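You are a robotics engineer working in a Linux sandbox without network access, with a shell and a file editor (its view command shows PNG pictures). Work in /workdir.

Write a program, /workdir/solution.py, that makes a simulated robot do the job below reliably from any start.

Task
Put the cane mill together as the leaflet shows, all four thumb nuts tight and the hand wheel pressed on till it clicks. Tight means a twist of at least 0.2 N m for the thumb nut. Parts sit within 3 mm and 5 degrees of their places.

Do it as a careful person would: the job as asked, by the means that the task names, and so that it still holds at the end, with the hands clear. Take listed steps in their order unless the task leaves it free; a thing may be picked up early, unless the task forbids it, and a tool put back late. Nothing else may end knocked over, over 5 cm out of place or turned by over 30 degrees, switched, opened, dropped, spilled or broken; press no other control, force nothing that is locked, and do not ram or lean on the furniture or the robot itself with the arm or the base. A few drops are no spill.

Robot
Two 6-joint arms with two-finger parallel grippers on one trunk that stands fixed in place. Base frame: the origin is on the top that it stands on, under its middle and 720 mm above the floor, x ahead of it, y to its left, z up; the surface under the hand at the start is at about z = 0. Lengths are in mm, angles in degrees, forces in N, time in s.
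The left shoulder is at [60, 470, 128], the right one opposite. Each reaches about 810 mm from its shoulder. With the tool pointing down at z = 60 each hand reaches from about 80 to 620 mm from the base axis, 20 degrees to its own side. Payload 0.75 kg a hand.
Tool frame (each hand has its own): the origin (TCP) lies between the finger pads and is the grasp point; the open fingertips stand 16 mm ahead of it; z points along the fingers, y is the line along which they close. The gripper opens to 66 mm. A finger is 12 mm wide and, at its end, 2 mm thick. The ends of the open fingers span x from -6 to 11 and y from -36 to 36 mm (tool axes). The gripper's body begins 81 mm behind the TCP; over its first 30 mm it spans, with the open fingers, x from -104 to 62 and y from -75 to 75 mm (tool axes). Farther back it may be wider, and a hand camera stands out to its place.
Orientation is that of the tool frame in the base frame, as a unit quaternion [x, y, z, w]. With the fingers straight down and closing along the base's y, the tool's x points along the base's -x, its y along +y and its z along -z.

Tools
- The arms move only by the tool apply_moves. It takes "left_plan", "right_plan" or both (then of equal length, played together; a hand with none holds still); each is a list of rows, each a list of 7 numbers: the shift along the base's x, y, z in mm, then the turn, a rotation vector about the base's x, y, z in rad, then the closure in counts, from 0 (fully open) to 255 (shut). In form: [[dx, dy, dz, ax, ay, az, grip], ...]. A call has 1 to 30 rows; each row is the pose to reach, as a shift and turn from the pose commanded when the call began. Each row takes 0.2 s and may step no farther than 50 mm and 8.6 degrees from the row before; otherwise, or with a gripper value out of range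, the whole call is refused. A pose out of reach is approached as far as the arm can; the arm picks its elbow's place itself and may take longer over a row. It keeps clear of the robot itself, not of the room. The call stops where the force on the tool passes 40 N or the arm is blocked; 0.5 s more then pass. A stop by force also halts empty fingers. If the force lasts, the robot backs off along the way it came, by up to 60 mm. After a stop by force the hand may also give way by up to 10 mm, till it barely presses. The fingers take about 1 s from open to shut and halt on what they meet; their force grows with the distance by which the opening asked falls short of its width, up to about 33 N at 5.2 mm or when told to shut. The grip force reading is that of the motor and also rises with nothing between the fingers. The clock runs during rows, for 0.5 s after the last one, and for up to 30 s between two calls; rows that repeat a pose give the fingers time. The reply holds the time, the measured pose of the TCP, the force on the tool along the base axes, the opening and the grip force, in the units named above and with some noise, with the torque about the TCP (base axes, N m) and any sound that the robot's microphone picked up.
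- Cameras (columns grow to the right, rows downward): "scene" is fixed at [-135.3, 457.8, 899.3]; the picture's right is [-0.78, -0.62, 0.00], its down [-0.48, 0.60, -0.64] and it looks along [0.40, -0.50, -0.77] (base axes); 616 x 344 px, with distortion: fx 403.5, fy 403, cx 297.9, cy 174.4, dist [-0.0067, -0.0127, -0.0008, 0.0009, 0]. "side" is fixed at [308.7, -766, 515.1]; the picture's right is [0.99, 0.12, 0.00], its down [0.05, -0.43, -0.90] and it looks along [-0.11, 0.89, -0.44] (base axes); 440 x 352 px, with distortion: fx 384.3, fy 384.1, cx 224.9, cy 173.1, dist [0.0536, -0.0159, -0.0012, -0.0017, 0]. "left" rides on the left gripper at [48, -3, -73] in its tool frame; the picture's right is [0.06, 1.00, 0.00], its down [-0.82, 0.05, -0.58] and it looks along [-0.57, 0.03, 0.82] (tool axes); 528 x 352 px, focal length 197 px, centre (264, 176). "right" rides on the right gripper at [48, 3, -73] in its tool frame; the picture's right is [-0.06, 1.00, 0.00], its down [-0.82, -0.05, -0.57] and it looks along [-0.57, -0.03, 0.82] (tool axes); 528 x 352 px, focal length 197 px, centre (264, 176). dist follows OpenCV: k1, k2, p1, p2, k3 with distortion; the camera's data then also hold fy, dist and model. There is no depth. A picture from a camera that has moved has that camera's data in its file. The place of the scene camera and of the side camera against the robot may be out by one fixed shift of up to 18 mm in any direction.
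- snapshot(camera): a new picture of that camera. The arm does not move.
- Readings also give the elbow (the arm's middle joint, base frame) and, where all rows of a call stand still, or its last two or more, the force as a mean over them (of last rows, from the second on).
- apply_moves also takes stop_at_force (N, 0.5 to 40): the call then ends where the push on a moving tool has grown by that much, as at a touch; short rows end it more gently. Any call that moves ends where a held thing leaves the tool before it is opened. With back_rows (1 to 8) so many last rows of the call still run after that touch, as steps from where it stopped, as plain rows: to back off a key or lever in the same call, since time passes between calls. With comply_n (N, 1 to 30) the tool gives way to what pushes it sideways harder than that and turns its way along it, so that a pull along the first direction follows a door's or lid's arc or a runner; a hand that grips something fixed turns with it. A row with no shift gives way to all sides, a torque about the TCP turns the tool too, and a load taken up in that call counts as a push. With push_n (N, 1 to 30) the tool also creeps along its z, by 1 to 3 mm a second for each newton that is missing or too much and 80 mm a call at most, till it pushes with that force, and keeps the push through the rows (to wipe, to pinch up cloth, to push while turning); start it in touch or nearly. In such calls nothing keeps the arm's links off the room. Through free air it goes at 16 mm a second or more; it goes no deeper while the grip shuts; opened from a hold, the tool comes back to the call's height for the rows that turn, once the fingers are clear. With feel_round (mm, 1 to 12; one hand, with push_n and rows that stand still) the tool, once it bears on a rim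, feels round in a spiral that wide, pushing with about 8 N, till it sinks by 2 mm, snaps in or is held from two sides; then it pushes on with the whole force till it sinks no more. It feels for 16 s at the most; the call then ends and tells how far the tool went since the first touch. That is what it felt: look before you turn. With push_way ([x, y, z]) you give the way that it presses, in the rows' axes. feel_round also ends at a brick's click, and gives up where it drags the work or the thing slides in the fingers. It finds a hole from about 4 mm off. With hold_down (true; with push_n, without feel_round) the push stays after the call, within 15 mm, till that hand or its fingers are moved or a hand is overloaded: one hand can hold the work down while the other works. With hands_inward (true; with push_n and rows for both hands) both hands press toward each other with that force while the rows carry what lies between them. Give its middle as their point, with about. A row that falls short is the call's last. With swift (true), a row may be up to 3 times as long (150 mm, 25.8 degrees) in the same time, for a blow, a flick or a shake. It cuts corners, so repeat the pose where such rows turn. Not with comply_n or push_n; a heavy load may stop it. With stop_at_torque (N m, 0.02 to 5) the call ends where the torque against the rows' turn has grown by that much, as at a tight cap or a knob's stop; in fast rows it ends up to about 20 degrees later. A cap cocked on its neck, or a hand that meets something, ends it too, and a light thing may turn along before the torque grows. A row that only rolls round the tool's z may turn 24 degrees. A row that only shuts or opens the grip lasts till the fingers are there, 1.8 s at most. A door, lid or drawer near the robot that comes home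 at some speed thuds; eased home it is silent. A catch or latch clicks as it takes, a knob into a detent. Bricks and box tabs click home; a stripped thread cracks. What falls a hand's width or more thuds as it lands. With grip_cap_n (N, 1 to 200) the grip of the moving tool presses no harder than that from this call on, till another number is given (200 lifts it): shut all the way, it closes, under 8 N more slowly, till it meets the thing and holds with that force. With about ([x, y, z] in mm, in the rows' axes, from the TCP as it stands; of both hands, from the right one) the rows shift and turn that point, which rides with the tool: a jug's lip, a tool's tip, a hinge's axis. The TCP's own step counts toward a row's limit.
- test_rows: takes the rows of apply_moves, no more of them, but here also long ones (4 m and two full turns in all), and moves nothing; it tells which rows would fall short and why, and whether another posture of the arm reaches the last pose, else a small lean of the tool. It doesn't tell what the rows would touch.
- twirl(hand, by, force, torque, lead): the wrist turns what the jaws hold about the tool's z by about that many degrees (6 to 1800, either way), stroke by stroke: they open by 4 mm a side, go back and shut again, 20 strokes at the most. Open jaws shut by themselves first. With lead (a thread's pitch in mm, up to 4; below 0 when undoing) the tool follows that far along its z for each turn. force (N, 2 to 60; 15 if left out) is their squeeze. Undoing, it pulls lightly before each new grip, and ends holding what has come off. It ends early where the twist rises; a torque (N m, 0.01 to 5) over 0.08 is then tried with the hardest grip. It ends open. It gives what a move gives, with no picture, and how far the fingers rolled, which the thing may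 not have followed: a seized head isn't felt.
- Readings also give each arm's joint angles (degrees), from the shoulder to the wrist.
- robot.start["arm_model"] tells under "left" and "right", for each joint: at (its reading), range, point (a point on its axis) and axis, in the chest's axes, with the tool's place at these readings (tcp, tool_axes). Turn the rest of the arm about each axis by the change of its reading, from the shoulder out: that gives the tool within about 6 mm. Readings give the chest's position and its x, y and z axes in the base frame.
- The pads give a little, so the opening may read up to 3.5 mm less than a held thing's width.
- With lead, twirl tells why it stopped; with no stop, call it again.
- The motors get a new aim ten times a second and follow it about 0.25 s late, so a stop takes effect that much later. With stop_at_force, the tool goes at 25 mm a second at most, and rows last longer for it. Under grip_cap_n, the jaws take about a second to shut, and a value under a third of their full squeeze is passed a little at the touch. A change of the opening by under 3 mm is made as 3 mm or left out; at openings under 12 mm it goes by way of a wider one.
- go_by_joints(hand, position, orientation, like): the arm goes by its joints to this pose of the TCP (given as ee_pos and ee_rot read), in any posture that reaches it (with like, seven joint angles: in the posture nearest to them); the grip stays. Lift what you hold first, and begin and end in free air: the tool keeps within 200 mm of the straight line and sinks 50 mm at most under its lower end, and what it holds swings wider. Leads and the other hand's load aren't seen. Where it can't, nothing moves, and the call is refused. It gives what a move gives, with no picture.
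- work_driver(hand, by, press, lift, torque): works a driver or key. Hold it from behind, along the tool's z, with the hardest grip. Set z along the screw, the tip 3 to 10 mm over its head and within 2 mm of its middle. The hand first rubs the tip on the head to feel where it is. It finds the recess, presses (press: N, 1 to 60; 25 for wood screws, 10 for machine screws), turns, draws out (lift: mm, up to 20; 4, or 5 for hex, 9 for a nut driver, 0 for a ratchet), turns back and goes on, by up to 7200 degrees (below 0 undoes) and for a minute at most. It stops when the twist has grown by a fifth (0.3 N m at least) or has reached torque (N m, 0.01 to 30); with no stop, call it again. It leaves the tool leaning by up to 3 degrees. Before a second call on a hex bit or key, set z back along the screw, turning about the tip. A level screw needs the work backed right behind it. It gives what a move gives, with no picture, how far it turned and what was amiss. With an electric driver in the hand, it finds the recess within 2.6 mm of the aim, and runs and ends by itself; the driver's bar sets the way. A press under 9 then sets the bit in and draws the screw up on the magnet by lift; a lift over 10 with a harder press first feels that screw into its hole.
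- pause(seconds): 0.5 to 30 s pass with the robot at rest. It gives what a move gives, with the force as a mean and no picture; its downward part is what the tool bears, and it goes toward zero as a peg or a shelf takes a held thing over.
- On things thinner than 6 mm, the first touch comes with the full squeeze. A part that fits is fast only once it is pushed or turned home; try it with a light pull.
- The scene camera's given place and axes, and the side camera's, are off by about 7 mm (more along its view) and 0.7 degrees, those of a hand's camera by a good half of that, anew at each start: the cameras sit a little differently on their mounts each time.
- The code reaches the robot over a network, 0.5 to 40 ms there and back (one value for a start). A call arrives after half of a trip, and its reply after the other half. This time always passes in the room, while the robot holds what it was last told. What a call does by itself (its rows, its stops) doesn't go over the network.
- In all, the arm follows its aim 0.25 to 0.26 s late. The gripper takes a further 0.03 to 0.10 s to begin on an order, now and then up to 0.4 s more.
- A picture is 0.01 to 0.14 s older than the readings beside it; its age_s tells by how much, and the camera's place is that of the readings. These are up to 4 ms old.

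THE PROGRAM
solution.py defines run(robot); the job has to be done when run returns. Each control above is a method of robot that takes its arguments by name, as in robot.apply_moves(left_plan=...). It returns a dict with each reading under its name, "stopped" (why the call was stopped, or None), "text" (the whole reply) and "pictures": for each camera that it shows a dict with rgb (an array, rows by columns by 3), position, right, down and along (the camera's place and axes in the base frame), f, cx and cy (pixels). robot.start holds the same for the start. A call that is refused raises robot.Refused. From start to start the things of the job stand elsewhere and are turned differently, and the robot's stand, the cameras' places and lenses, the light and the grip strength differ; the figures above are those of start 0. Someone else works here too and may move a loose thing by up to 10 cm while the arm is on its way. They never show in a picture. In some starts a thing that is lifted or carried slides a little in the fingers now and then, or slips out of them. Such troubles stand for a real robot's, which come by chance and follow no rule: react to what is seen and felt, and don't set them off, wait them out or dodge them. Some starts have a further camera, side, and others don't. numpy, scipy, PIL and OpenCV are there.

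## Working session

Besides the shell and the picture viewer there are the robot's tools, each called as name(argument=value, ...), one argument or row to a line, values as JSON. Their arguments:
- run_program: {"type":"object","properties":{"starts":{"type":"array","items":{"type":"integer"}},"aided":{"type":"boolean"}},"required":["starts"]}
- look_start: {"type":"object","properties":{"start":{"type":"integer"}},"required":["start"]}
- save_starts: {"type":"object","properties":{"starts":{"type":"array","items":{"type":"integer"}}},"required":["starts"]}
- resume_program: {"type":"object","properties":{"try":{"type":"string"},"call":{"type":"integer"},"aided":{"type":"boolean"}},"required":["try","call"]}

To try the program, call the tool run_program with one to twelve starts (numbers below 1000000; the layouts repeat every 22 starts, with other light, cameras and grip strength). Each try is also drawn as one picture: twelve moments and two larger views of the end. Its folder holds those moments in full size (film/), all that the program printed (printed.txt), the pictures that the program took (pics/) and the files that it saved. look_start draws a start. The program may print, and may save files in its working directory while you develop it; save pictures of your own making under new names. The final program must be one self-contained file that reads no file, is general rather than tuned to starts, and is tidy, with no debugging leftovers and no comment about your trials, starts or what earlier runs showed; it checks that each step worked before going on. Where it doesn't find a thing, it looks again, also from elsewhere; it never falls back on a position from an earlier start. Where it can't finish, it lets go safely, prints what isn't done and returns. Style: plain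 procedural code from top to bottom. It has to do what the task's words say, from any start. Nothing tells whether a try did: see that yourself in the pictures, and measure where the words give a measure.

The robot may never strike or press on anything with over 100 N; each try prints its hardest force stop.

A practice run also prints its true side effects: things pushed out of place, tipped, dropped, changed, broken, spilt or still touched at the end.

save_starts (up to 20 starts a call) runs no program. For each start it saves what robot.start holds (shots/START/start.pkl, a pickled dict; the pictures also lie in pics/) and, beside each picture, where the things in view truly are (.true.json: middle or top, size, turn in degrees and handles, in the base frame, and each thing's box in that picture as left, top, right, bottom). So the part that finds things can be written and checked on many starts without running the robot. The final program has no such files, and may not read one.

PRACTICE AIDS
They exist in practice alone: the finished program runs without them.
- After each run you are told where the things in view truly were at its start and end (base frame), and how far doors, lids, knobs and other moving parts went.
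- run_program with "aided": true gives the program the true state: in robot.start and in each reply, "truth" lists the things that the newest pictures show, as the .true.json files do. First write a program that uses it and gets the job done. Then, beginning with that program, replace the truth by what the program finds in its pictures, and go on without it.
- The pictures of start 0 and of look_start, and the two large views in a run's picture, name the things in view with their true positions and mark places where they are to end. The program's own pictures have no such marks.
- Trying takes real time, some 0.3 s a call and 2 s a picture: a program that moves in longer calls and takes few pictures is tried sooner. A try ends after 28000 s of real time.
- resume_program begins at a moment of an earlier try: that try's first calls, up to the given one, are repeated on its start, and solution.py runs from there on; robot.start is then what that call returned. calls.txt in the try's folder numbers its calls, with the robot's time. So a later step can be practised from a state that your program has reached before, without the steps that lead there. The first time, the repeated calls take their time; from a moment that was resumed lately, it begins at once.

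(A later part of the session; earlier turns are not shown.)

```bash
cd /workdir && cat src/c_shapes.py src/d_belief.py
```

```text
# ---------------------------------------------------------------- shapes
# An edge point is a place, a tangent and a radius: with a radius, it is the flank of a rod
# about that place. A solid is convex. Round things have their axis along z.

def line(a, b, radius=0.0):
    a, b = np.array(a, float), np.array(b, float)
    count = max(2, round(np.linalg.norm(b - a) / 4))
    points = a + (b - a) * (np.arange(count)[:, None] + 0.5) / count
    return np.column_stack([points, np.tile(unit(b - a), (count, 1)), np.full(count, radius)])


def outline(corners):
    return np.vstack([line(a, b) for a, b in zip(corners, np.roll(corners, 1, axis=0))])


def circle(radius, z, x=0, y=0, count=12):
    angle = 2 * np.pi * np.arange(count) / count
    return np.column_stack([x + radius * np.cos(angle), y + radius * np.sin(angle), np.full(count, z)])


def oblong(xs, ys, z):
    (x0, x1), (y0, y1) = [v if isinstance(v, tuple) else (-v, v) for v in (xs, ys)]
    return np.array([[x0, y0, z], [x1, y0, z], [x1, y1, z], [x0, y1, z]], float)


def ring(radius, z, x=0, y=0):
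    points = circle(radius, z, x, y, round(8 + 1.2 * radius))
    return np.column_stack([points, unit(np.cross(Z, points - [x, y, z])), np.zeros(len(points))])


def flanks(radius, z0, z1, x=0, y=0):
    return np.vstack([line((x, y, z0), (x, y, z1), side * radius) for side in (-1, 1)])


def uprights(xs, ys, z0, z1):
    return np.vstack([line(a, b) for a, b in zip(oblong(xs, ys, z0), oblong(xs, ys, z1))])


def notched(x, ys, z, notch=6.6):
    return np.vstack([outline(oblong(xs, ys, z)) for xs in ((-x, -notch), (notch, x))])


def prism(bottom, top):
    """The faces of the solid between two loops of corners, and points along its edges."""
    faces = np.unique(ConvexHull(np.vstack([bottom, top])).equations.round(4), axis=0)
    edges = np.vstack([outline(bottom), outline(top)] + [line(a, b) for a, b in zip(bottom, top)])
    return faces, np.vstack([bottom, top, edges[:, :3]])


def box(xs, ys, z0, z1):
    return prism(oblong(xs, ys, z0), oblong(xs, ys, z1))


def rod(radius, z0, z1, x=0, y=0):
    return prism(circle(radius, z0, x, y), circle(radius, z1, x, y))


def make_shape(solids, edges=(np.zeros((0, 7)),)):
    most, pieces = max(len(faces) for faces, _ in solids), [points for _, points in solids]
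    skin = np.vstack(pieces)
    skin = skin[np.unique((skin / 4).round(), axis=0, return_index=True)[1]]
    core = np.vstack([0.7 * points + 0.3 * points.mean(axis=0) for points in pieces])
    low, high = skin.min(axis=0), skin.max(axis=0)
    return SimpleNamespace(faces=np.array([np.resize(faces, (most, 4)) for faces, _ in solids]), pieces=pieces,
                           skin=skin, core=core[np.linspace(0, len(core) - 1, 41).astype(int)], edges=np.vstack(edges),
                           low=low, high=high, middle=(low + high) / 2, radius=np.linalg.norm(high - low) / 2)


BOARD_TOP = 12.0
STUDS = [(x, y) for x in (27, -27) for y in (40, -40)]
BASE_TOP, CHEEK_TOP, STUD_TOP = 19.5, 75.0, 162.0


def frame_shape():
    solids = [box(75, 95, 0, BASE_TOP)]
    edges = [outline(oblong(74.8, 94.8, BASE_TOP)), outline(oblong(73.3, 93.6, 1.1))]
    for ys in ((32.2, 47.6), (-47.6, -32.2)):
        solids.append(box(40, ys, BASE_TOP, CHEEK_TOP))
        edges += [notched(39.8, ys, CHEEK_TOP), uprights(39.8, ys, BASE_TOP, CHEEK_TOP),
                  outline(oblong(39.8, ys, BASE_TOP))]
    for x, y in STUDS:
        solids.append(rod(3.9, CHEEK_TOP, STUD_TOP, x, y))
        edges += [flanks(3.85, CHEEK_TOP, STUD_TOP - 1, x, y), ring(3.1, STUD_TOP, x, y)]
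    return make_shape(solids, edges)


def bar_shape(x, y, height, top_edges):
    holes = [ring(4.35, z, side * 27) for side in (-1, 1) for z in (0, height)]
    return make_shape([box(x, y, 0, height)], [top_edges, notched(x, y, 0), uprights(x, y, 0, height)] + holes)


def pan_shape():
    edges = []
    for x, y, z in ((58.2, 29.5, 22.5), (56.0, 29.2, 0.0)):
        edges += [line((6 - x, side * y, z), (x - 6, side * y, z)) for side in (-1, 1)]
        edges += [line((side * x, 6 - y, z), (side * x, y - 6, z)) for side in (-1, 1)]
    walls = [box(xs, 29.5, 0, 23) for xs in ((-58, -56.5), (56.5, 58))]
    walls += [box(58, ys, 0, 23) for ys in ((-29.5, -28), (28, 29.5))]
    return make_shape(walls + [box(58, 29.5, 0, 1.5)], edges)


def roller_shape(*ends):
    pieces = [(18.9, -27.6, 27.6), (5.85, 27.6, 51.2), (5.85, -51.7, -27.6), *ends]
    edges = [flanks(*piece) for piece in pieces] + [ring(21.5, 51.2), ring(21.5, 62.4)]
    edges += [ring(radius, z) for radius, *heights in (pieces[0], *ends) for z in heights]
    edges.append(ring(5.85, -51.7))
    return make_shape([rod(*piece) for piece in pieces + [(21, 51.2, 62.4)]], edges)


def cover_shape():
    edges = [outline(oblong(40.3, 49.6, 3.2)), ring(8.35, 3.2), ring(8.35, 21.3), flanks(8.35, 3.2, 21.3)]
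    edges += [ring(4.7, 3.2, x, y) for x, y in STUDS]
    return make_shape([box(40.3, 49.6, 0, 3.2), rod(8.35, 3.2, 21.3)], edges)


def nut_shape():
    edges = [ring(12.85, 16.3), ring(12.85, 5.8), ring(3.5, 16.3), flanks(12.85, 5.8, 16.3)]
    return make_shape([rod(12.85, 5.8, 16.3), rod(7, 0, 5.8)], edges)


def wheel_shape():
    edges = [ring(radius, z) for radius in (44.8, 55.9) for z in (2.4, 13.3)]
    edges += [ring(13.9, 24.7), ring(5.8, 24.7), flanks(13.9, 13, 24.7),
              flanks(8.3, 21, 56, 0, -50), ring(8.3, 56, 0, -50)]
    loops = [place(spin(Z, angle), [[44.8, 0, 2.4], [55.9, 0, 2.4], [55.9, 0, 13.3], [44.8, 0, 13.3]])
             for angle in range(0, 361, 20)]
    solids = [prism(a, b) for a, b in zip(loops, loops[1:])]
    for angle in range(-90, 270, 72):
        low, high = [place(spin(Z, angle), oblong((14, 45), 4, z)) for z in (3, 10)]
        solids.append(prism(low, high))
        edges += [line(high[0], high[1]), line(high[2], high[3])]
    return make_shape(solids + [rod(13.9, 0, 24.7), rod(8.3, 13, 58, 0, -50)], edges)


def finger_solids(opening, side):
    tip, knee, root = [oblong(xs, (side * (opening / 2 + inner), side * (opening / 2 + outer)), z)
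                       for xs, inner, outer, z in (((-1.6, 8.2), 0, 2.2, 16), ((-24, 23), 5, 27, -45),
                                                   ((-24, 23), 7, 42, -85))]
    return [prism(tip, knee), prism(knee, root)]


@functools.cache
def gripper_shape(opening):
    """The gripper in its tool's axes: rail, camera, bracket, motors and fingers."""
    solids = [box(22, 53, -108, -81), box((40, 62), 13, -95, -74), box((-112, -60), 22, -136, -95),
              box((-60, -20), 20, -140, -112), box(30, 36, -220, -108)]
    return make_shape(solids + finger_solids(opening, -1) + finger_solids(opening, 1))


def finger_outline(opening):
    """The rail, and the edges of the fingers as their own camera sees them."""
    corners = np.array([[-21.5, 5.5, -39.7], [-1.6, 0.05, 15.8], [8.1, 0.05, 15.8],
                        [8.1, 2.0, 15.8], [15.4, 17.1, -19.7]]) + Y * opening / 2
    edges = [line(*corners[i:i + 2] * [1, side, 1]) for side in (-1, 1) for i in (0, 1, 3)]
    return make_shape([box(22, 53, -108, -81)], edges)


SHAPES = {
    "board": make_shape([box(135, 320, -BOARD_TOP, 0)], [outline(oblong(135, 320, 0))]),
    "frame": frame_shape(),
    "pan": pan_shape(),
    "short roller": roller_shape(),
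    "long roller": roller_shape((8.6, -59.8, -51.7), (5.5, -79.4, -59.8)),
    "block": bar_shape(40, 8.05, 42.3, notched(40, 8.05, 42.3)),
    "saddle": bar_shape(39.7, 7.8, 24, outline(oblong(39.7, 7.8, 24))),
    "cover": cover_shape(),
    "nut": nut_shape(),
    "wheel": wheel_shape(),
}
COLOURS = {"frame": "green", "pan": "steel", "short roller": "steel", "long roller": "steel", "block": "nylon",
           "saddle": "brass", "cover": "green", "nut": "brass", "wheel": "red"}


def heights_over(shape, points):
    """How far each point lies outside each face of each solid."""
    return np.moveaxis(shape.faces[..., :3] @ points.T, -1, 0) + shape.faces[..., 3]


def shadowed(shape, at, eye, points):
    """Which of the points the shape hides from the eye."""
    eye, points = place(inverse(at), eye), place(inverse(at), points)
    near = np.linalg.norm(np.cross(unit(points - eye), shape.middle - eye), axis=1) < shape.radius
    first, last = heights_over(shape, eye[None]) + 0.45, heights_over(shape, points[near]) + 0.45
    crossing = first / (first - last + 1e-12)
    enters = np.where(last < first, crossing, 0).max(axis=2)
    leaves = np.where(last >= first, crossing, 1).min(axis=2)
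    near[near] = (np.maximum(enters, 0) < np.minimum(leaves, 1)).any(axis=1)
    return near


def room_between(a, b, enough=30.0):
    """The free distance between two (shape, pose) pairs, up to enough; below 0 they overlap."""
    for (shape, at), (other, other_at) in ((a, b), (b, a)):
        points = place(inverse(at) @ other_at, other.skin)
        points = points[((points > shape.low - enough) & (points < shape.high + enough)).all(axis=1)]
        if len(points):
            enough = min(enough, max(heights_over(shape, points).max(axis=2).min(), -2.0))
    return enough
# ---------------------------------------------------------------- what is known
# Each unknown has six places in the filter's covariance. An arm has four unknowns: the offsets of
# its joints, the set of its base, the seat of its camera, and a slack that fades as it moves.
# A thing has one: its pose on its parent, which is the room (None), the frame or an arm.

world = SimpleNamespace(robot=None, arms={}, things=[], frame=None, board=None, views=[], fixtures=[],
                        covariance=np.zeros((0, 0)), chance=np.random.default_rng(0))
SLACK = spread(0.8, 0.15)


def add_unknown(covariance):
    size = len(world.covariance)
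    world.covariance = np.pad(world.covariance, (0, 6))
    world.covariance[size:, size:] = covariance
    return slice(size, size + 6)


def forget(slot, covariance):
    world.covariance[slot], world.covariance[:, slot] = 0, 0
    world.covariance[slot, slot] = covariance


def tool_reading(reply, hand):
    return pose(reply[hand + "_ee_pos"], Rotation.from_quat(reply[hand + "_ee_rot"]).as_matrix())


def camera_reading(picture):
    u, _, v = np.linalg.svd(np.column_stack([picture["right"], picture["down"], picture["along"]]))
    return pose(picture["position"], u @ v)


def add_arm(hand, start):
    reading = tool_reading(start, hand)
    world.arms[hand] = SimpleNamespace(
        hand=hand, reading=reading, opening=start[hand + "_gripper_width"], grip=0,
        offsets=np.zeros(6), offsets_slot=add_unknown(np.diag(np.radians([1.0, 1.5, 2.0, 3.0, 3.0, 3.0]) ** 2)),
        base=pose(SHOULDER[hand]), base_slot=add_unknown(spread(3.0, 0.5)),
        slack=np.zeros(6), slack_slot=add_unknown(SLACK),
        mount=inverse(reading) @ camera_reading(start["pictures"][hand]), mount_slot=add_unknown(spread(4.0, 0.5)))


def add_thing(kind, at, covariance):
    thing = SimpleNamespace(kind=kind, shape=SHAPES[kind], parent=None, local=at, slot=add_unknown(covariance),
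                            seen=None)
    world.things.append(thing)
    return thing


def is_arm(node):
    return hasattr(node, "hand")


def take_readings(reply):
    for hand, arm in world.arms.items():
        reading = tool_reading(reply, hand)
        mm, degrees = apart(arm.reading, reading)
        kept = np.exp(-mm / 150 - degrees / 60)
        arm.reading, arm.opening, arm.slack = reading, reply[hand + "_gripper_width"], arm.slack * kept
        world.covariance[arm.slack_slot] *= kept
        world.covariance[:, arm.slack_slot] *= kept
        world.covariance[arm.slack_slot, arm.slack_slot] += (1 - kept ** 2) * SLACK


def true_chain(arm, joints):
    """As chain, with the arm's errors."""
    footing = arm.base @ pose(-SHOULDER[arm.hand])
    tool, points, axes = chain(arm.hand, joints + arm.offsets)
    return nudge(footing @ tool, arm.slack), place(footing, points), axes @ footing[:3, :3].T


def joints_now(arm):
    return joints_for(arm.hand, arm.reading)


def joints_at(arm, tools):
    """The joint readings at which the tool truly has this pose, or each of these."""
    tools = np.array(tools)
    tools[..., :3, 3] -= arm.slack[:3]
    tools[..., :3, :3] = turn(-arm.slack[3:]) @ tools[..., :3, :3]
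    return joints_for(arm.hand, pose(SHOULDER[arm.hand]) @ inverse(arm.base) @ tools) - arm.offsets


def where(node):
    """The true pose of a thing, or of an arm's tool."""
    if node is None:
        return np.eye(4)
    if is_arm(node):
        return true_chain(node, joints_now(node))[0]
    return where(node.parent) @ node.local


def attach(thing, parent, covariance):
    thing.local, thing.parent = inverse(where(parent)) @ where(thing), parent
    forget(thing.slot, covariance)


def lever(point, pivot, axes=np.eye(3)):
    """Carries a step about the pivot, given in these axes, over to the point."""
    return np.block([[axes, np.cross(axes.T, point - pivot).T], [np.zeros((3, 3)), axes]])


def sway(node, point):
    """The step of a point that rides on the node, for a change in each unknown."""
    if node is None:
        return np.zeros((6, len(world.covariance)))
    if not is_arm(node):
        out = sway(node.parent, point)
        out[:, node.slot] = lever(point, where(node)[:3, 3], where(node.parent)[:3, :3])
        return out
    out = sway(None, point)
    tool, points, axes = true_chain(node, joints_now(node))
    out[:, node.offsets_slot] = np.vstack([np.cross(axes, point - points).T, axes.T])
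    out[:, node.base_slot] = lever(point, node.base[:3, 3])
    out[:, node.slack_slot] = lever(point, tool[:3, 3])
    return out


def sway_seen(arm, node):
    """As sway, for the node's origin and as the arm's camera sees it."""
    point, tool = where(node)[:3, 3], where(arm)
    out = sway(node, point) - sway(arm, point)
    out[:, arm.mount_slot] = -lever(point, (tool @ arm.mount)[:3, 3], tool[:3, :3])
    return out


def correct(change):
    for arm in world.arms.values():
        arm.offsets, arm.slack = arm.offsets + change[arm.offsets_slot], arm.slack + change[arm.slack_slot]
        arm.base, arm.mount = nudge(arm.base, change[arm.base_slot]), nudge(arm.mount, change[arm.mount_slot])
    for thing in world.things:
        thing.local = nudge(thing.local, change[thing.slot])


def fuse(arm, node, match):
    """Takes in that the arm's camera saw the node as the match tells."""
    in_camera, change = inverse(where(arm) @ arm.mount) @ match.unbiased, np.zeros(len(world.covariance))
    for _ in range(3):
        effect = sway_seen(arm, node)
        missed = gap(where(node), where(arm) @ arm.mount @ in_camera) + effect @ change
        linked = world.covariance @ effect.T
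        gain = linked @ np.linalg.solve(np.eye(6) + match.weight @ effect @ linked, match.weight)
        correct(gain @ missed - change)
        change = gain @ missed
    world.covariance -= gain @ linked.T
    world.covariance = (world.covariance + world.covariance.T) / 2
```

```bash
cd /workdir && cat src/e_vision.py src/f_look.py
```

```text
# ---------------------------------------------------------------- matching shapes with pictures

def make_view(arm, picture):
    rgb = np.asarray(picture["rgb"])
    lab = cv2.cvtColor(cv2.GaussianBlur(rgb.astype("f4"), (0, 0), 0.6) / 255, cv2.COLOR_RGB2Lab)
    weighted = lab * np.float32([1.0, 1.3, 1.3])
    view = SimpleNamespace(arm=arm, joints=joints_now(arm), at=where(arm) @ arm.mount,
                           focal=picture["f"], size=np.array(rgb.shape[1::-1]),
                           centre=np.array([picture["cx"], picture["cy"]]) - 0.5, rgb=rgb,
                           dx=cv2.Scharr(weighted, -1, 1, 0, scale=1 / 32),
                           dy=cv2.Scharr(weighted, -1, 0, 1, scale=1 / 32),
                           colours=colour_maps(lab), fingers=np.zeros(rgb.shape[:2], bool))
    view.edge_maps = edge_maps(view)
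    return view


def colour_maps(lab):
    """For each material, how much each pixel looks like it. The wood in the picture sets the scale."""
    light = lab[..., 0]
    red, yellow = lab[..., 1] / (light + 16), lab[..., 2] / (light + 16)
    wood = yellow[(yellow > 0.15) & (yellow < 0.45) & (red > -0.05) & (red < 0.2) & (light > 40)]
    yellow = yellow / (np.median(wood) if len(wood) > 500 else 0.28)
    grey, glare = abs(red) < 0.09, 0.5 * (light > 96)
    return {"green": 1.0 * (red < -0.17), "red": 1.0 * (red > 0.27),
            "brass": np.maximum((yellow > 1.5) & (abs(red) < 0.25), glare),
            "steel": 1.0 * (grey & (yellow < 0.5) & (light > 22)), "nylon": 1.0 * (grey & (yellow < 0.75) & (light > 45))}


def silhouette(view, pieces, at):
    """The pixels that these convex pieces cover, and a few more around them."""
    mask = np.zeros(view.size[::-1], "u1")
    for points in pieces:
        points = place(at, points[place(inverse(view.at) @ at, points)[:, 2] > 4])
        if len(points):
            cv2.fillConvexPoly(mask, cv2.convexHull(project(view, points).round().astype("i4")), 1)
    return cv2.dilate(mask, np.ones((7, 7))) > 0


def edge_maps(view):
    """For eight directions, how near each pixel is to an edge across that direction."""
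    maps = []
    for angle in np.arange(8) * np.pi / 8:
        cos, sin = np.float32(np.cos(angle)), np.float32(np.sin(angle))
        across = np.linalg.norm(cos * view.dx + sin * view.dy, axis=2)
        along = np.linalg.norm(cos * view.dy - sin * view.dx, axis=2)
        edge = np.maximum(across - 1.5 * along, 0) ** 2
        edge = cv2.GaussianBlur(cv2.dilate(edge / (edge + 9), np.ones((3, 3))), (0, 0), 1.6)
        maps.append(edge - 0.7 * cv2.blur(edge, (31, 31)))
    return np.array(maps)


def project(view, points):
    seen = place(inverse(view.at), points)
    return seen[..., :2] / np.maximum(seen[..., 2:], 1) * view.focal + view.centre


def pixel_of(view, pixels):
    """Row and column indices for pixels, kept within the picture."""
    pixels = np.clip(pixels, 0, view.size - 1).round().astype(int)
    return pixels[..., 1], pixels[..., 0]


def edge_score(view, pixels, normals):
    """For each set of pixels, how well it lies on edges with these normals."""
    directions = np.round(np.arctan2(normals[:, 1], normals[:, 0]) * 8 / np.pi).astype(int) % 8
    return view.edge_maps[(directions, *pixel_of(view, pixels))].mean(axis=-1)


def in_sight(view, points, blinds):
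    """Which points are in the picture and behind neither the fingers nor one of the (shape, pose) blinds."""
    pixels = project(view, points)
    free = ((pixels > 3) & (pixels < view.size - 4)).all(axis=1) & ~view.fingers[pixel_of(view, pixels)]
    free &= (points - view.at[:3, 3]) @ view.at[:3, 2] > 15
    for shape, at in blinds:
        if free.any():
            free[free] = ~shadowed(shape, at, view.at[:3, 3], points[free])
    return free


def edges_in_sight(view, shape, at, blinds):
    """The shape's visible edge points, in its own axes, and their edges' normals in the picture."""
    points, tangents, radii = shape.edges[:, :3], shape.edges[:, 3:6], shape.edges[:, 6:]
    sight = place(inverse(at), view.at[:3, 3]) - points
    square = sight - tangents * (sight * tangents).sum(axis=1, keepdims=True)
    sine = np.minimum(abs(radii) / (np.linalg.norm(square, axis=1, keepdims=True) + 1e-9), 1)
    points = points + radii * np.sqrt(1 - sine ** 2) * np.cross(tangents, unit(square)) + abs(radii) * sine * unit(square)
    keep = in_sight(view, place(at, points), [(shape, at)] + blinds) & (abs((unit(sight) * tangents).sum(axis=1)) < 0.96)
    run = unit(project(view, place(at, points[keep] + tangents[keep])) - project(view, place(at, points[keep])))
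    return points[keep], run[:, ::-1] * [-1, 1]


def slopes(view, at, points, normals):
    """How far each point moves along its normal in the picture, for a step of the pose."""
    seen = place(inverse(view.at) @ at, points)
    pull = np.column_stack([normals, -(normals * seen[:, :2]).sum(axis=1) / seen[:, 2]]) * view.focal / seen[:, 2:]
    pull = pull @ view.at[:3, :3].T
    return np.hstack([pull, np.cross(points @ at[:3, :3].T, pull)])


def edges_across(view, pixels, normals, reach):
    """Offsets and strengths of the picture's edges along each normal."""
    offsets, runs = np.arange(-reach, reach + 0.1, 0.5), normals[:, ::-1] * [1, -1]
    spots = (pixels[:, None] + offsets[:, None] * normals[:, None]).astype("f4")
    dx, dy = [sum(cv2.remap(image, spots + np.float32(side * runs[:, None]), None, cv2.INTER_LINEAR)
                  for side in (-1, 0, 1)) / 3 for image in (view.dx, view.dy)]
    across = np.linalg.norm(dx * normals[:, None, :1] + dy * normals[:, None, 1:], axis=2)
    along = np.linalg.norm(dx * runs[:, None, :1] + dy * runs[:, None, 1:], axis=2)
    before, here, after = across[:, :-2], across[:, 1:-1], across[:, 2:]
    peak = (here > before) & (here >= after) & (along[:, 1:-1] < 0.6 * here)
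    offsets = offsets[1:-1] + peak * 0.25 * (before - after) / np.minimum(before - 2 * here + after, -1e-6)
    return offsets, peak * here ** 2 / (here ** 2 + 2.0 ** 2) * (1 + here / 40)


def refine(view, shape, at, blinds, expected, covariance, blur):
    """Draws the shape onto the nearest edges, from a blur of that many pixels down to a sharp match."""
    prior = np.linalg.inv(covariance)
    for width in (blur, 1.0):
        points, normals = edges_in_sight(view, shape, at, blinds)
        if len(points) < 10:
            return SimpleNamespace(at=at, count=0, quality=0.0, merit=0.0)
        pixels = project(view, place(at, points))
        offsets, strengths = edges_across(view, pixels, normals, np.ceil(2.5 * width))
        for sigma in np.geomspace(width, max(0.7, width / 3), 7):
            misses = offsets - ((project(view, place(at, points)) - pixels) * normals).sum(axis=1, keepdims=True)
            shares = strengths * np.exp(-0.5 * (misses / sigma) ** 2)
            support = shares.sum(axis=1)
            misses, trust = (shares * misses).sum(axis=1) / (support + 1e-9), support / (support + 0.25)
            slope = slopes(view, at, points, normals)
            weighted = slope.T * trust / max(sigma, 0.7) ** 2 * 40 / (40 + 0.3 * len(points))
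            weight, pull = weighted @ slope, weighted @ misses
            at = nudge(at, np.linalg.solve(weight + prior, 1.4 * pull + prior @ gap(at, expected)))
    strayed = gap(expected, at)
    unbiased = nudge(at, np.linalg.solve(weight + 1e-3 * prior, prior @ strayed))
    return SimpleNamespace(at=at, unbiased=unbiased, weight=weight, count=len(points), quality=trust.mean(),
                           merit=(trust - 0.3).sum() - 0.3 * strayed @ prior @ strayed)


def match_shape(view, shape, expected, covariance, blinds):
    """The best match of a shape that is near the expected pose, as near as the covariance tells."""
    points, normals = edges_in_sight(view, shape, expected, blinds)
    if len(points) < 10:
        return SimpleNamespace(at=expected, count=0, quality=0.0, merit=0.0)
    slope = slopes(view, expected, points, normals)
    doubt = np.sqrt(((slope @ covariance) * slope).sum(axis=1).mean())
    starts = [expected]
    if doubt > 1.5:
        some = slice(None, None, 1 + len(points) // 200)
        steps = world.chance.multivariate_normal(np.zeros(6), 1.5 * covariance, int(min(40 * doubt ** 2, 4000)))
        moved = (points[some] @ expected[:3, :3].T) @ turn(steps[:, 3:]).transpose(0, 2, 1)
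        pixels = project(view, moved + (expected[:3, 3] + steps[:, :3])[:, None])
        scores = edge_score(view, pixels, normals[some])
        for _ in range(2 if doubt < 4 else 5):
            best = scores.argmax()
            starts.append(nudge(expected, steps[best]))
            scores[np.linalg.norm(pixels - pixels[best], axis=2).mean(axis=1) < 3] = -1
    blur = np.clip(doubt, 1.2, 3.0)
    return max((refine(view, shape, at, blinds, expected, covariance, blur) for at in starts), key=lambda m: m.merit)
# ---------------------------------------------------------------- looking and searching

RESTS = {kind: [np.eye(4)] for kind in COLOURS}
RESTS["short roller"] = RESTS["long roller"] = [spin(X, -90)]
YAWS = {"nut": [0], "wheel": range(0, 360, 12), "short roller": range(0, 360, 6), "long roller": range(0, 360, 6)}


def blinds_for(node, arm):
    """All that may hide the node from the arm's camera, as (shape, pose) pairs."""
    others = [other for other in world.arms.values() if other is not arm]
    return ([(thing.shape, where(thing)) for thing in world.things if thing is not node and thing is not world.board]
            + [(gripper_shape(round(other.opening)), where(other)) for other in others])


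def colour_share(view, kind, at, blinds):
    """How much of what shows of a thing at that pose has the thing's colour."""
    points = place(at, SHAPES[kind].core)
    points = points[in_sight(view, points, blinds)]
    if kind not in COLOURS or len(points) < 5:
        return 1.0
    return view.colours[COLOURS[kind]][pixel_of(view, project(view, points))].mean()


def match_known(view, arm, node, shape, blinds):
    effect = sway_seen(arm, node)
    return match_shape(view, shape, where(node), effect @ world.covariance @ effect.T + spread(0.3, 0.1), blinds)


def look(arm, first=()):
    """Takes a picture and brings the places of all things in it up to date.

    Afterwards each thing's seen is True, False if it isn't where it should be, or None if it can't be told.
    """
    view = make_view(arm, world.robot.snapshot(camera=arm.hand)["pictures"][arm.hand])
    if arm.opening > 60:
        match = match_known(view, arm, arm, finger_outline(arm.opening), [])
        if match.quality > 0.55:
            fuse(arm, arm, match)
    view.at = where(arm) @ arm.mount
    fingers = finger_solids(arm.opening, -1) + finger_solids(arm.opening, 1)
    view.fingers = silhouette(view, [points for _, points in fingers], where(arm))
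    for thing in world.things:
        thing.seen = None
        if thing.kind not in ("frame", "board") and apart(view.at, where(thing))[0] > 380:
            continue
        blinds = blinds_for(thing, arm)
        match = thing.match = match_known(view, arm, thing, thing.shape, blinds)
        if match.count < min(40, 0.35 * len(thing.shape.edges)):
            continue
        match.share = colour_share(view, thing.kind, match.at, blinds)
        fluted = "roller" in thing.kind
        thing.seen = bool(match.quality > (0.36 if fluted else 0.48) and match.share > 0.25)
        if thing.seen:
            match.weight *= 0.08 if fluted else 1.0
            fuse(arm, thing, match)
            view.at = where(arm) @ arm.mount
    world.views = world.views[-11:] + [view]
    return view


def floor_under(points):
    """The height of the table, the board or the frame's base under each point."""
    heights = np.zeros(len(points)) if world.board else np.full(len(points), BOARD_TOP)
    for thing, top in ((world.board, BOARD_TOP), (world.frame, BOARD_TOP + BASE_TOP)):
        if thing:
            heights[(abs(place(inverse(where(thing)), points)[:, :2]) < thing.shape.high[:2]).all(axis=1)] = top
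    return heights


def painted(views, maps, points):
    """The mean of the views' maps where they show the points."""
    total, weights = 0.0, 1e-6
    for view, values in zip(views, maps):
        pixels = project(view, points)
        index = pixel_of(view, pixels)
        weight = ((pixels > 0) & (pixels < view.size - 1)).all(axis=-1) & ~view.fingers[index]
        weight = weight / ((points - view.at[:3, 3]) ** 2).sum(axis=-1)
        total, weights = total + weight * values[index], weights + weight
    return total / weights


def best_views(views, shape, at, blinds):
    """The views that show a shape at that pose, the nearest and most complete first."""
    shown = [in_sight(view, place(at, shape.core), blinds).mean() for view in views]
    order = np.argsort([-share ** 2 / apart(view.at, at)[0] for share, view in zip(shown, views)])
    return [views[index] for index in order if shown[index] > 0.3]


def colour_patches(kind, views, maps):
    """Patches of floor, as arrays of spots, over which the views show the colour of this kind."""
    grid = np.stack(np.meshgrid(np.arange(30, 420, 3.0), np.arange(-420, 420, 3.0), [0.0]), axis=-1)[:, :, 0]
    spots, radius = grid.reshape(-1, 3), SHAPES[kind].radius
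    spots[:, 2] = floor_under(spots)
    blobs = painted(views, maps, grid + 15 * Z)
    for foot, size in ((SHOULDER["left"], 135), (SHOULDER["right"], 135), (np.zeros(3), 60)):
        blobs[np.linalg.norm((grid - foot)[..., :2], axis=-1) < size] = 0
    blobs = cv2.GaussianBlur(blobs, (0, 0), min(radius / 9, 8)).ravel()
    least, patches = max(0.08, 0.3 * blobs.max()), []
    while blobs.max() > least and len(patches) < 6:
        distances = np.linalg.norm((spots - spots[blobs.argmax()])[:, :2], axis=1)
        patches.append(spots[distances < 0.45 * radius + 10])
        blobs[distances < 0.6 * radius + 10] = 0
    return patches


def likely_poses(kind, views, known, blinds):
    """Resting poses at which a thing of this kind would cover its colour and lie on edges, the best first."""
    shape, colour = SHAPES[kind], COLOURS[kind]
    maps = [view.colours[colour].copy() for view in views]
    for (view, values), thing in itertools.product(zip(views, maps), known):
        if COLOURS.get(thing.kind) == colour or {COLOURS.get(thing.kind), colour} == {"steel", "nylon"}:
            values[silhouette(view, thing.shape.pieces, where(thing))] = 0
    found = []
    for spots, rest in itertools.product(colour_patches(kind, views, maps), RESTS[kind]):
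        middle, lying = np.median(spots, axis=0), shift(0, 0, -place(rest, shape.skin)[:, 2].min()) @ rest
        near = best_views(views, shape, pose(middle) @ lying, blinds)[:2]
        for yaw in YAWS.get(kind, range(-90, 90, 6)) if near else ():
            at, scores = spin(Z, yaw) @ lying, 0.0
            for view in near:
                points, normals = edges_in_sight(view, shape, pose(middle) @ at, [])
                some = slice(None, None, 1 + len(points) // 90)
                if len(points) >= 10:
                    pixels = project(view, spots[:, None] + place(at, points[some]))
                    scores = scores + edge_score(view, pixels, normals[some]) / len(near)
            top = np.argsort(-scores * np.ones(len(spots)))[:8]
            shares = painted(views, maps, spots[top, None] + place(at, shape.core)).mean(axis=1)
            found += [(np.broadcast_to(scores, len(spots))[index] * min(share, 0.5), pose(spots[index]) @ at)
                      for index, share in zip(top, shares) if share > 0.2]
    chosen = []
    for _, at in sorted(found, key=lambda pair: -pair[0])[:300]:
        if all(np.linalg.norm(place(at, shape.core) - place(other, shape.core), axis=1).mean() > 9 for other in chosen):
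            chosen.append(at)
    return chosen[:6]


def search(kind, views, known, doubt=spread([3, 3, 2], [1, 1, 5])):
    """The best place for a thing of this kind that none of the known things takes, or None."""
    shape, blinds = SHAPES[kind], [(thing.shape, where(thing)) for thing in known if thing.kind != "board"]
    best = None
    for at in likely_poses(kind, views, known, blinds):
        covariance, matches = doubt, []
        for view in best_views(views, shape, at, blinds)[:3]:
            match = match_shape(view, shape, at, covariance + spread(1.0, 0.3), blinds)
            if match.count:
                matches.append(match)
                at, covariance = match.at, np.linalg.inv(np.linalg.inv(covariance) + 0.05 * match.weight)
        if matches and all(room_between((shape, shift(0, 0, 3) @ at), blind, 0.0) > -1.9 for blind in blinds):
            quality = np.average([match.quality for match in matches], weights=[match.count for match in matches])
            if quality > (0.42 if "roller" in kind else 0.52) and (best is None or quality > best.quality):
                best = SimpleNamespace(at=at, quality=quality, match=matches[0])
    return best


def settled(kind, at):
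    """The pose laid flat, in the nearest way that this kind of thing rests."""
    ups = [rest[2, :3] for rest in RESTS[kind]]
    up = Z - at[2, 2] * at[:3, 2] if "roller" in kind else at[:3, :3] @ max(ups, key=lambda up: up @ at[2, :3])
    at = nudge(at, np.r_[0, 0, 0, np.cross(unit(up), Z)])
    if "roller" not in kind:
        at[2, 3] += floor_under(at[None, :3, 3])[0] - place(at, SHAPES[kind].skin)[:, 2].min()
    return at


def resting_doubt(kind, mm, degrees):
    return spread([mm, mm, 1.5], [1.0, 1.0, degrees]) if "roller" in kind else spread([mm, mm, 0.2], [0.1, 0.1, degrees])
```

```bash
cd /workdir && cat src/g_move.py src/h_plan.py
```

```text
# ---------------------------------------------------------------- moving

FOREARM_SHAPE = make_shape([rod(34, -FOREARM, 20)])
TABLE = make_shape([box((-200, 800), 800, -8, 0)])
TRUNK = make_shape([rod(52, 0, 500)])
LEAFLET = make_shape([box((378, 600), (-260, 300), 0, 205),
                      prism(oblong((382, 600), (-225, 265), 200), oblong((478, 600), (-225, 265), 470))])
CRADLE = make_shape([box(23, 22, 0, 8)])


def arm_bodies(arm, joints, opening):
    """The gripper and the forearm as (shape, pose) pairs."""
    tool, points, axes = true_chain(arm, joints)
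    forearm = pose(points[3], np.column_stack([np.cross(axes[4], axes[3]), axes[4], axes[3]]))
    return [(gripper_shape(round(opening)), tool), (FOREARM_SHAPE, forearm)]


def held_by(arm):
    return [thing for thing in world.things if thing.parent is arm]


def obstacles(arm=None, but=None):
    """What stands in the way, as (shape, pose) pairs; for an arm, the other arm too."""
    bodies = [(shape, np.eye(4)) for shape in (TABLE, TRUNK, LEAFLET)] + world.fixtures
    bodies += [(thing.shape, where(thing)) for thing in world.things if thing is not but and not is_arm(thing.parent)]
    for other in world.arms.values():
        if arm is not None and other is not arm:
            bodies += arm_bodies(other, joints_now(other), other.opening)
    return bodies


def rooms(bodies, others, enough):
    """The free distance from the bodies to each of the others, up to enough."""
    out = np.full(len(others), float(enough))
    middles = np.array([place(at, shape.middle) for shape, at in others])
    radii = np.array([shape.radius for shape, _ in others])
    for shape, at in bodies:
        within = place(inverse(at), middles)
        outside = np.linalg.norm(within - np.clip(within, shape.low, shape.high), axis=1)
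        for index in np.flatnonzero(outside < radii + enough):
            out[index] = room_between((shape, at), others[index], out[index])
    return out


def call(name, **arguments):
    reply = getattr(world.robot, name)(**arguments)
    take_readings(reply)
    return reply


def follow(arm, path, **options):
    """Plays a path of joint angles as changes from its first entry. Tells whether it ran to its end."""
    poses = [chain(arm.hand, joints)[0] for joints in path]
    for first in range(0, len(poses) - 1, 30):
        rows = [[*gap(poses[first], later), arm.grip] for later in poses[first + 1:first + 31]]
        arm.reply = call("apply_moves", **{arm.hand + "_plan": rows}, **options)
        if arm.reply["stopped"] or "out of reach" in arm.reply["text"]:
            return False
    return True


def glide(arm, goal, pace=12.0, **options):
    """Moves the tool straight to a pose, pace mm a row."""
    start = where(arm)
    mm, degrees = apart(start, goal)
    shares = np.linspace(0, 1, 2 + int(max(mm / pace, degrees / 4)))
    return follow(arm, joints_at(arm, [nudge(start, share * gap(start, goal)) for share in shares]), **options)


def home_in(arm, goal, mm, degrees=1.5, tries=8, point=(0, 0, 0)):
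    """Repeats what is left of the way, as the soft joints stop short, until a point of the tool is there."""
    for _ in range(tries):
        off = np.linalg.norm(place(where(arm), point) - place(goal, point))
        if off < mm and apart(where(arm), goal)[1] < degrees:
            return True
        if not glide(arm, goal):
            return False
    return False


def set_opening(arm, opening):
    arm.grip = 255 if opening == 0 else int(np.clip((66 - opening) / 0.257, 0, 255))
    follow(arm, [joints_now(arm)] * 2)


def joint_path(arm, corners):
    """Joint angles along straight runs between the corners, eased at both ends, one for each row."""
    fine = np.vstack([np.linspace(a, b, 12)[:-1] for a, b in zip(corners, corners[1:])] + corners[-1:])
    tools = [chain(arm.hand, joints)[0] for joints in fine]
    rows = np.cumsum([0] + [np.max(np.array(apart(a, b)) / [28, 6.5]) + 1e-6 for a, b in zip(tools, tools[1:])])
    shares = np.linspace(0, 1, int(1.25 * rows[-1]) + 3)
    marks = rows[-1] * (shares - 0.2 * np.sin(2 * np.pi * shares) / (2 * np.pi))
    return np.column_stack([np.interp(marks, rows, angles) for angles in fine.T])


def detours(start, end):
    """Lists of corners from start to end: straight, then with the arm raised, then at random."""
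    raised = np.radians([0, -1, 0, 0, 1, 0])
    yield [start, end]
    for first, last in sorted(itertools.product((0, 8, 16, 28), repeat=2), key=sum)[1:]:
        yield [start, start + first * raised, end + last * raised, end]
    for _ in range(200):
        scatter = np.radians(world.chance.normal(0, [8, 12, 12, 5, 12, 30], (2, 6)))
        yield [start, start + 12 * raised + scatter[0], end + 12 * raised + scatter[1], end]


def travel(arm, goal, margin=22.0):
    """Takes the tool, and what it holds, to a pose along a path with room around it."""
    others, loads = obstacles(arm), held_by(arm)

    def room(joints):
        bodies = arm_bodies(arm, joints, arm.opening)
        return rooms(bodies + [(load.shape, bodies[0][1] @ load.local) for load in loads], others, margin)

    start, end = joints_now(arm), joints_at(arm, goal)
    needed = np.minimum(room(start), room(end)) - 3
    for corners in detours(start, end):
        if any(np.isinf(strain(arm.hand, corner)) for corner in corners[1:-1]):
            continue
        path = joint_path(arm, corners)
        order = world.chance.permutation(2 * len(path) - 1)
        if all((room((path[index // 2] + path[(index + 1) // 2]) / 2) >= needed).all() for index in order):
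            return follow(arm, path)
    raise RuntimeError(f"the {arm.hand} hand finds no free path")


def park(arm):
    travel(arm, shift(210, SIDE[arm.hand] * 380, 230) @ DOWN)
# ---------------------------------------------------------------- choosing grips

PINCH = (3.3, 0, 10)
ABOVE = 50.0


def grips_at(points, facings, leans, width, pinch=PINCH):
    """Tool poses in a part's axes that pinch it at the points; the first point and no lean cost least."""
    return [SimpleNamespace(at=pose(point) @ facing @ spin(Y, lean) @ inverse(pose(pinch)), width=width,
                            cost=(lean / 22) ** 2 + np.linalg.norm(np.subtract(point, points[0])) / 25)
            for point, facing, lean in itertools.product(points, facings, leans)]


def from_above(every, first=0):
    return [spin(Z, yaw) @ DOWN for yaw in range(first, 360, every)]


def along_bar(z):
    return [(x, 0, z) for x in (0, -10, 10, -20, 20)]


LEANS = range(-32, 33, 8)
ROLLER_GRIPS = grips_at([(0, 0, z) for z in (5, -5, 13)], [spin(Z, yaw) @ spin(Y, 90) @ spin(Z, flip)
                        for yaw in range(0, 360, 10) for flip in (0, 180)], (-20, -10, 0, 10, 20), 37.8)
GRIPS = {
    "pan": [grip for x in (-57.3, 57.3) for grip in grips_at([(x, 0, 14)], from_above(180, 90), (-6, 0, 6), 1.5)],
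    "short roller": ROLLER_GRIPS,
    "long roller": ROLLER_GRIPS,
    "block": grips_at(along_bar(31), from_above(180), LEANS, 16),
    "saddle": grips_at(along_bar(16), from_above(180), LEANS, 16),
    "cover": grips_at([(0, 0, 12.5)], from_above(30), LEANS, 16.7),
    "nut": grips_at([(0, 0, 10.5)], from_above(20), LEANS, 25.7),
    "wheel": grips_at([(0, 0, 19)], from_above(18), (0,), 27.8),
}


def strain_along(arm, tools, away):
    """The strain of reaching each of the tool poses from that far away."""
    tilt = np.degrees(np.arccos(np.clip(-tools[..., 2, 2], -1, 1))) if away[2] else 0
    return sum(strain(arm.hand, joints_at(arm, at)) for at in (tools, pose(away) @ tools)) / 2 + (tilt / 30) ** 2


def crowding(arm, tool, away, opening, others):
    """A cost for how close the arm comes to the others on that way to a pose; infinite if it would touch."""
    free = np.min([rooms(arm_bodies(arm, joints_at(arm, pose(share * away) @ tool), opening), others, 12)
                   for share in (0, 0.2, 0.5, 1)], axis=0)
    return np.inf if free.min() < 1 else ((12 - free) ** 2).sum() / 30


def carry_costs(starts, goals, grips, away):
    """The cost of each hand, grip, start and goal, before obstacles are counted."""
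    holds = np.array([grip.at for grip in grips])[:, None]
    return np.array([strain_along(arm, np.array(starts) @ holds, ABOVE * Z)[:, :, None]
                     + strain_along(arm, np.array(goals) @ holds, away)[:, None]
                     for arm in world.arms.values()]) + np.array([grip.cost for grip in grips])[:, None, None]


def plan_carry(thing, start, goals, grips, away):
    """The best hand, grip and goal for taking the thing from start to a goal, or None."""
    costs, others = carry_costs([start], goals, grips, away)[:, :, 0], obstacles(but=thing)
    best, lifting = None, {}
    for index in np.argsort(costs, axis=None)[:150]:
        hand, which, goal = np.unravel_index(index, costs.shape)
        arm, grip, cost = world.arms[HANDS[hand]], grips[which], costs[hand, which, goal]
        if cost >= (best.cost - 0.3 if best else np.inf):
            break
        if (hand, which) not in lifting:
            lifting[hand, which] = crowding(arm, start @ grip.at, ABOVE * Z, grip.width + 20,
                                            others + [(thing.shape, start)])
        cost += lifting[hand, which]
        if cost < (best.cost if best else np.inf):
            cost += crowding(arm, goals[goal] @ grip.at, away, grip.width + 6, others)
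        if cost < (best.cost if best else np.inf):
            best = SimpleNamespace(arm=arm, grip=grip, goal=goals[goal], cost=cost)
    return best


def plan_stopover(thing, goals, grips, away):
    """A plan for putting the thing down on the board at a spot from which it can go to a goal, or None."""
    board, others = where(world.board), obstacles(but=thing)
    lying = spin(Z, 0) @ RESTS[thing.kind][0]
    lying[2, 3] = -place(lying, thing.shape.skin)[:, 2].min()
    yaws = [0] if thing.kind == "nut" else range(0, 180, 30)
    spots = [board @ shift(x, y, 0) @ spin(Z, yaw) @ lying
             for x in range(-90, 91, 15) for y in range(-240, 241, 15) for yaw in yaws]
    spots = [spot for spot in spots if rooms([(thing.shape, shift(0, 0, 8) @ spot)], others, 7.5).min() > 7]
    costs = (carry_costs([where(thing)], spots, GRIPS[thing.kind], ABOVE * Z).min(axis=(0, 1, 2))
             + carry_costs(spots, goals, grips, away).min(axis=(0, 1, 3))
             + [apart(spot, where(thing))[0] / 400 for spot in spots])
    best = None
    for index in np.argsort(costs)[:25]:
        if costs[index] >= (best.cost - 1 if best else np.inf):
            break
        first = plan_carry(thing, where(thing), [spots[index]], GRIPS[thing.kind], ABOVE * Z)
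        second = first and plan_carry(thing, spots[index], goals, grips, away)
        if second and (best is None or first.cost + second.cost < best.cost):
            best, first.cost = first, first.cost + second.cost
    return best
```

```bash
cd /workdir && cat dev/lib.py dev/build.py dev/logwrap.py dev/t6.py dev/t9.py; cat /tmp/collect.py
```

```text
import glob,os,sys,pickle,json,time
os.environ.setdefault('OPENBLAS_NUM_THREADS','1')
for _f in sorted(glob.glob('/workdir/src/?_*.py')): exec(compile(open(_f).read(),_f,'exec'))
np.set_printoptions(precision=2,suppress=True,linewidth=170)
def rlog(run):
    out=[]
    with open(f'/workdir/{run}/log.pkl','rb') as f:
        while True:
            try: out.append(pickle.load(f))
            except Exception: return out
def reset():
    world.arms={};world.things=[];world.frame=None;world.covariance=np.zeros((0,0))
def draw(view,items,sc=2,blinds=(),crop=None):
    im=cv2.resize(view.rgb[:,:,::-1],None,fx=sc,fy=sc,interpolation=cv2.INTER_CUBIC)
    for i,(s,T) in enumerate(items):
        if not len(s.edges): continue
        P,_=edges_in_sight(view,s,T,[b for j,b in enumerate(items) if j!=i]+list(blinds))
        for p in project(view,place(T,P)):
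            cv2.circle(im,(int(round(((p[0]+.5)*sc-.5)*4)),int(round(((p[1]+.5)*sc-.5)*4))),4,(255,0,255),-1,cv2.LINE_AA,2)
    return im[::-1,::-1].copy()
def mont(ims,cols,out='/tmp/m.png'):
    H=max(i.shape[0] for i in ims);W=max(i.shape[1] for i in ims)
    ims=[np.pad(i,((0,H-i.shape[0]),(0,W-i.shape[1]),(0,0))) for i in ims]
    while len(ims)%cols: ims.append(ims[0]*0)
    cv2.imwrite(out,np.vstack([np.hstack(ims[i:i+cols]) for i in range(0,len(ims),cols)]))
LIE=spin(X,-90)
LAY=[('frame',shift(45,0,0)),('board',shift(0,0,0)),('wheel',shift(-65,-255,0)),('cover',shift(78,-255,0)),('pan',shift(76,160,0)),('block',shift(80,290,0)),('block',shift(80,235,0)),('saddle',shift(75,-152,0)),('saddle',shift(-60,-152,0)),
     ('long roller',shift(-35.5,234.5,23.5)@LIE),('short roller',shift(-109.5,222,23.5)@LIE)]+[('nut',shift(-97,y,0)) for y in(90,30,-30,-90)]
def board_truth(s):
    for f in glob.glob(f'/workdir/shots/{s%22}/pics/*.true.json'):
        for t in json.load(open(f))['things']:
            if t['name']=='cane mill board': return shift(*t['centre'][:2],12)@spin(Z,t['yaw']+90)
import glob,sys
def build(extra=(),out='/workdir/solution.py'):
    parts=[open(f).read().strip('\n') for f in sorted(glob.glob('/workdir/src/?_*.py'))]+[open(f).read() for f in extra]
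    open(out,'w').write('\n\n\n'.join(parts)+'\n')
if __name__=='__main__': build(sys.argv[1:])
import pickle as _pickle
class _Log:
    def __init__(s,robot):
        s._r=robot; s.start=robot.start; s.Refused=robot.Refused; s._f=open('log.pkl','wb'); _pickle.dump(('start',{},robot.start),s._f)
    def __getattr__(s,name):
        def call(**kw):
            r=getattr(s._r,name)(**kw); _pickle.dump((name,kw,r),s._f); s._f.flush(); return r
        return call
from lib import *
class Replay:
    def snapshot(s,camera): return s.r
KIT=['wheel','cover','saddle','saddle','nut','nut','nut','nut','pan','long roller','short roller','block','block']
def go(s):
    log=rlog(f'runs/011_start{s}'); reset(); world.board=None; world.views=[]; world.robot=Replay()
    for h in HANDS: add_arm(h,log[0][2])
    B=board_truth(s); t0=time.time()
    for name,kw,r in log[1:]:
        if name=='apply_moves': take_readings(r)
        if name!='snapshot': continue
        arm=world.arms[kw['camera']]; world.robot.r=r; view=look(arm)
        if world.frame is None:
            f=search('frame',[view],[],spread([8,8,10],[3,3,7])); print('frame',f.quality,time.time()-t0)
            world.frame=add_thing('frame',settled('frame',f.at),resting_doubt('frame',30,10)); fuse(arm,world.frame,f.match); view.at=where(arm)@arm.mount
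            world.board=add_thing('board',where(world.frame)@shift(-45,0,0),spread([8,8,.05],[.02,.02,1.5]))
        else: print(end=' '.join(f'{t.seen}' [0]+f'{t.match.quality:.2f}' for t in world.things)+' | ')
    print(); B=where(world.frame)@shift(-45,0,0)
    print(s,'frame',gap(board_truth(s),B)[:3],time.time()-t0)
    for k in KIT:
        t0=time.time(); f=search(k,world.views,world.things)
        if f is None: print(k,'NOT FOUND'); continue
        t=add_thing(k,settled(k,f.at),resting_doubt(k,2,2))
        e=min(((apart(B@T,where(t))[0],np.degrees(np.arccos(min(1,(B@T)[:3,2]@where(t)[:3,2] if "roller" in k else abs((B@T)[:3,0]@where(t)[:3,0]))))) for kk,T in LAY if kk==k))
        print(f'{k}:{f.quality:.2f}({e[0]:.1f},{e[1]:.1f}) {time.time()-t0:.0f}s',end='; ')
    print()
for s in map(int,sys.argv[1:]): go(s)
from lib import *
SEATS={'pan':([shift(0,0,19.5)@spin(Z,a) for a in(0,180)],150),'short roller':([shift(0,0,75)@LIE@spin(Z,a) for a in range(0,360,10)],115),
 'long roller':([shift(0,0,117)@LIE@spin(Z,a) for a in range(0,360,10)],75)}
def setup(s):
    st=pickle.load(open(f'/workdir/shots/{s}/start.pkl','rb')); reset()
    for h in HANDS: add_arm(h,st); world.arms[h].reading=shift(210,SIDE[h]*380,230)@DOWN
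    B=board_truth(s)
    for k,T in LAY: add_thing(k,B@T,spread(1,1))
    world.frame,world.board=world.things[:2]; world.fixtures=[(CRADLE,B@shift(*T[:2,3],0)) for k,T in LAY if 'roller' in k]
def desc(p):
    if p is None: return 'None'
    T=p.goal@p.grip.at
    return f"{p.arm.hand} cost {p.cost:.1f} gripcost {p.grip.cost:.1f} z {T[:3,2]} x {T[:3,0]} goal {(inverse(where(world.board))@p.goal)[:2,3]}"
for s in map(int,sys.argv[1:]):
    setup(s); F=where(world.frame); print('start',s,F[:3,3])
    steps=[('pan',*SEATS['pan']),('short roller',*SEATS['short roller'])]
    steps+=[('block',[shift(0,y,75+4)@spin(Z,a) for a in(0,180)],100) for y in(-40,40)]+[('long roller',*SEATS['long roller'])]
    steps+=[('saddle',[shift(0,y,117+10)@spin(Z,a) for a in(0,180)],50) for y in(40,-40)]+[('cover',[shift(0,0,141)@spin(Z,a) for a in(0,180)],35)]
    steps+=[('nut',[shift(x,y,144)@spin(Z,a) for a in range(0,360,20)],32) for x,y in STUDS]+[('wheel',[shift(0,-59.8,117)@spin(X,90)],None)]
    for k,goals,rise in steps:
        t0=time.time(); goals=[F@g for g in goals]; away=rise*Z if rise else -45*F[:3,1]
        th=min((t for t in world.things if t.kind==k and t.parent is None),key=lambda t:apart(where(t),goals[0])[0])
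        grips=grips_at([(0,0,9)],from_above(20),(0,),25.7,(0,0,10)) if k=='nut' else GRIPS[k]
        p=plan_carry(th,where(th),goals,grips,away)
        if p is None:
            q=plan_stopover(th,goals,grips,away); print('   stop:',desc(q))
            if q: th.local=q.goal; p=plan_carry(th,where(th),goals,grips,away)
        print(' ',k,desc(p),f'{time.time()-t0:.1f}s'); th.local=goals[0]@shift(0,0,{'block':-4,'saddle':-10}.get(k,0)); attach(th,world.frame,spread(1,1))
def tool(r,h): return pose(r[h+'_ee_pos'],Rotation.from_quat(r[h+'_ee_rot']).as_matrix())
SURVEY=[(200,170,230,-65,10),(205,90,230,-15,-5),(290,170,210,-120,5),(190,240,150,0,-8),(210,190,150,80,-5),(230,270,140,-85,0)]
def run(robot):
    robot=_Log(robot); H=('left','right'); last=[robot.start]
    def go(goals):
        paths={}
        for h,G in goals.items():
            T=tool(last[0],h); a,b=joints_for(h,T),joints_for(h,G)
            n=int(max(np.abs(b-a).max()/np.radians(5.5),apart(T,G)[0]/30,apart(T,G)[1]/6))+1
            paths[h]=(T,a,b,n)
        n=max(p[3] for p in paths.values())
        plans={}
        for h,(T,a,b,_) in paths.items():
            P=[chain(h,a+(b-a)*i/n)[0] for i in range(n+1)]
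            plans[h]=P
        for k in range(0,n,24):
            rows={h+'_plan':[list(gap(P[k],Q))+[0] for Q in P[k+1:k+25]] for h,P in plans.items()}
            r=robot.apply_moves(**rows); last[0]=r
            if r['stopped'] or 'reach' in r['text']: print(r['text'][:300])
    go({h:pose([240,robot.start[h+'_ee_pos'][1],max(250,robot.start[h+'_ee_pos'][2])],DOWN[:3,:3]) for h in H})
    park={h:shift(220,s*330,250)@DOWN for h,s in zip(H,(1,-1))}
    go(park)
    for h,s in zip(H,(1,-1)):
        for x,y,z,yaw,pitch in SURVEY:
            go({h:shift(x,s*y,z)@spin(Z,s*yaw)@spin(Y,-pitch)@DOWN}); robot.snapshot(camera=h)
        go({h:park[h]})
```

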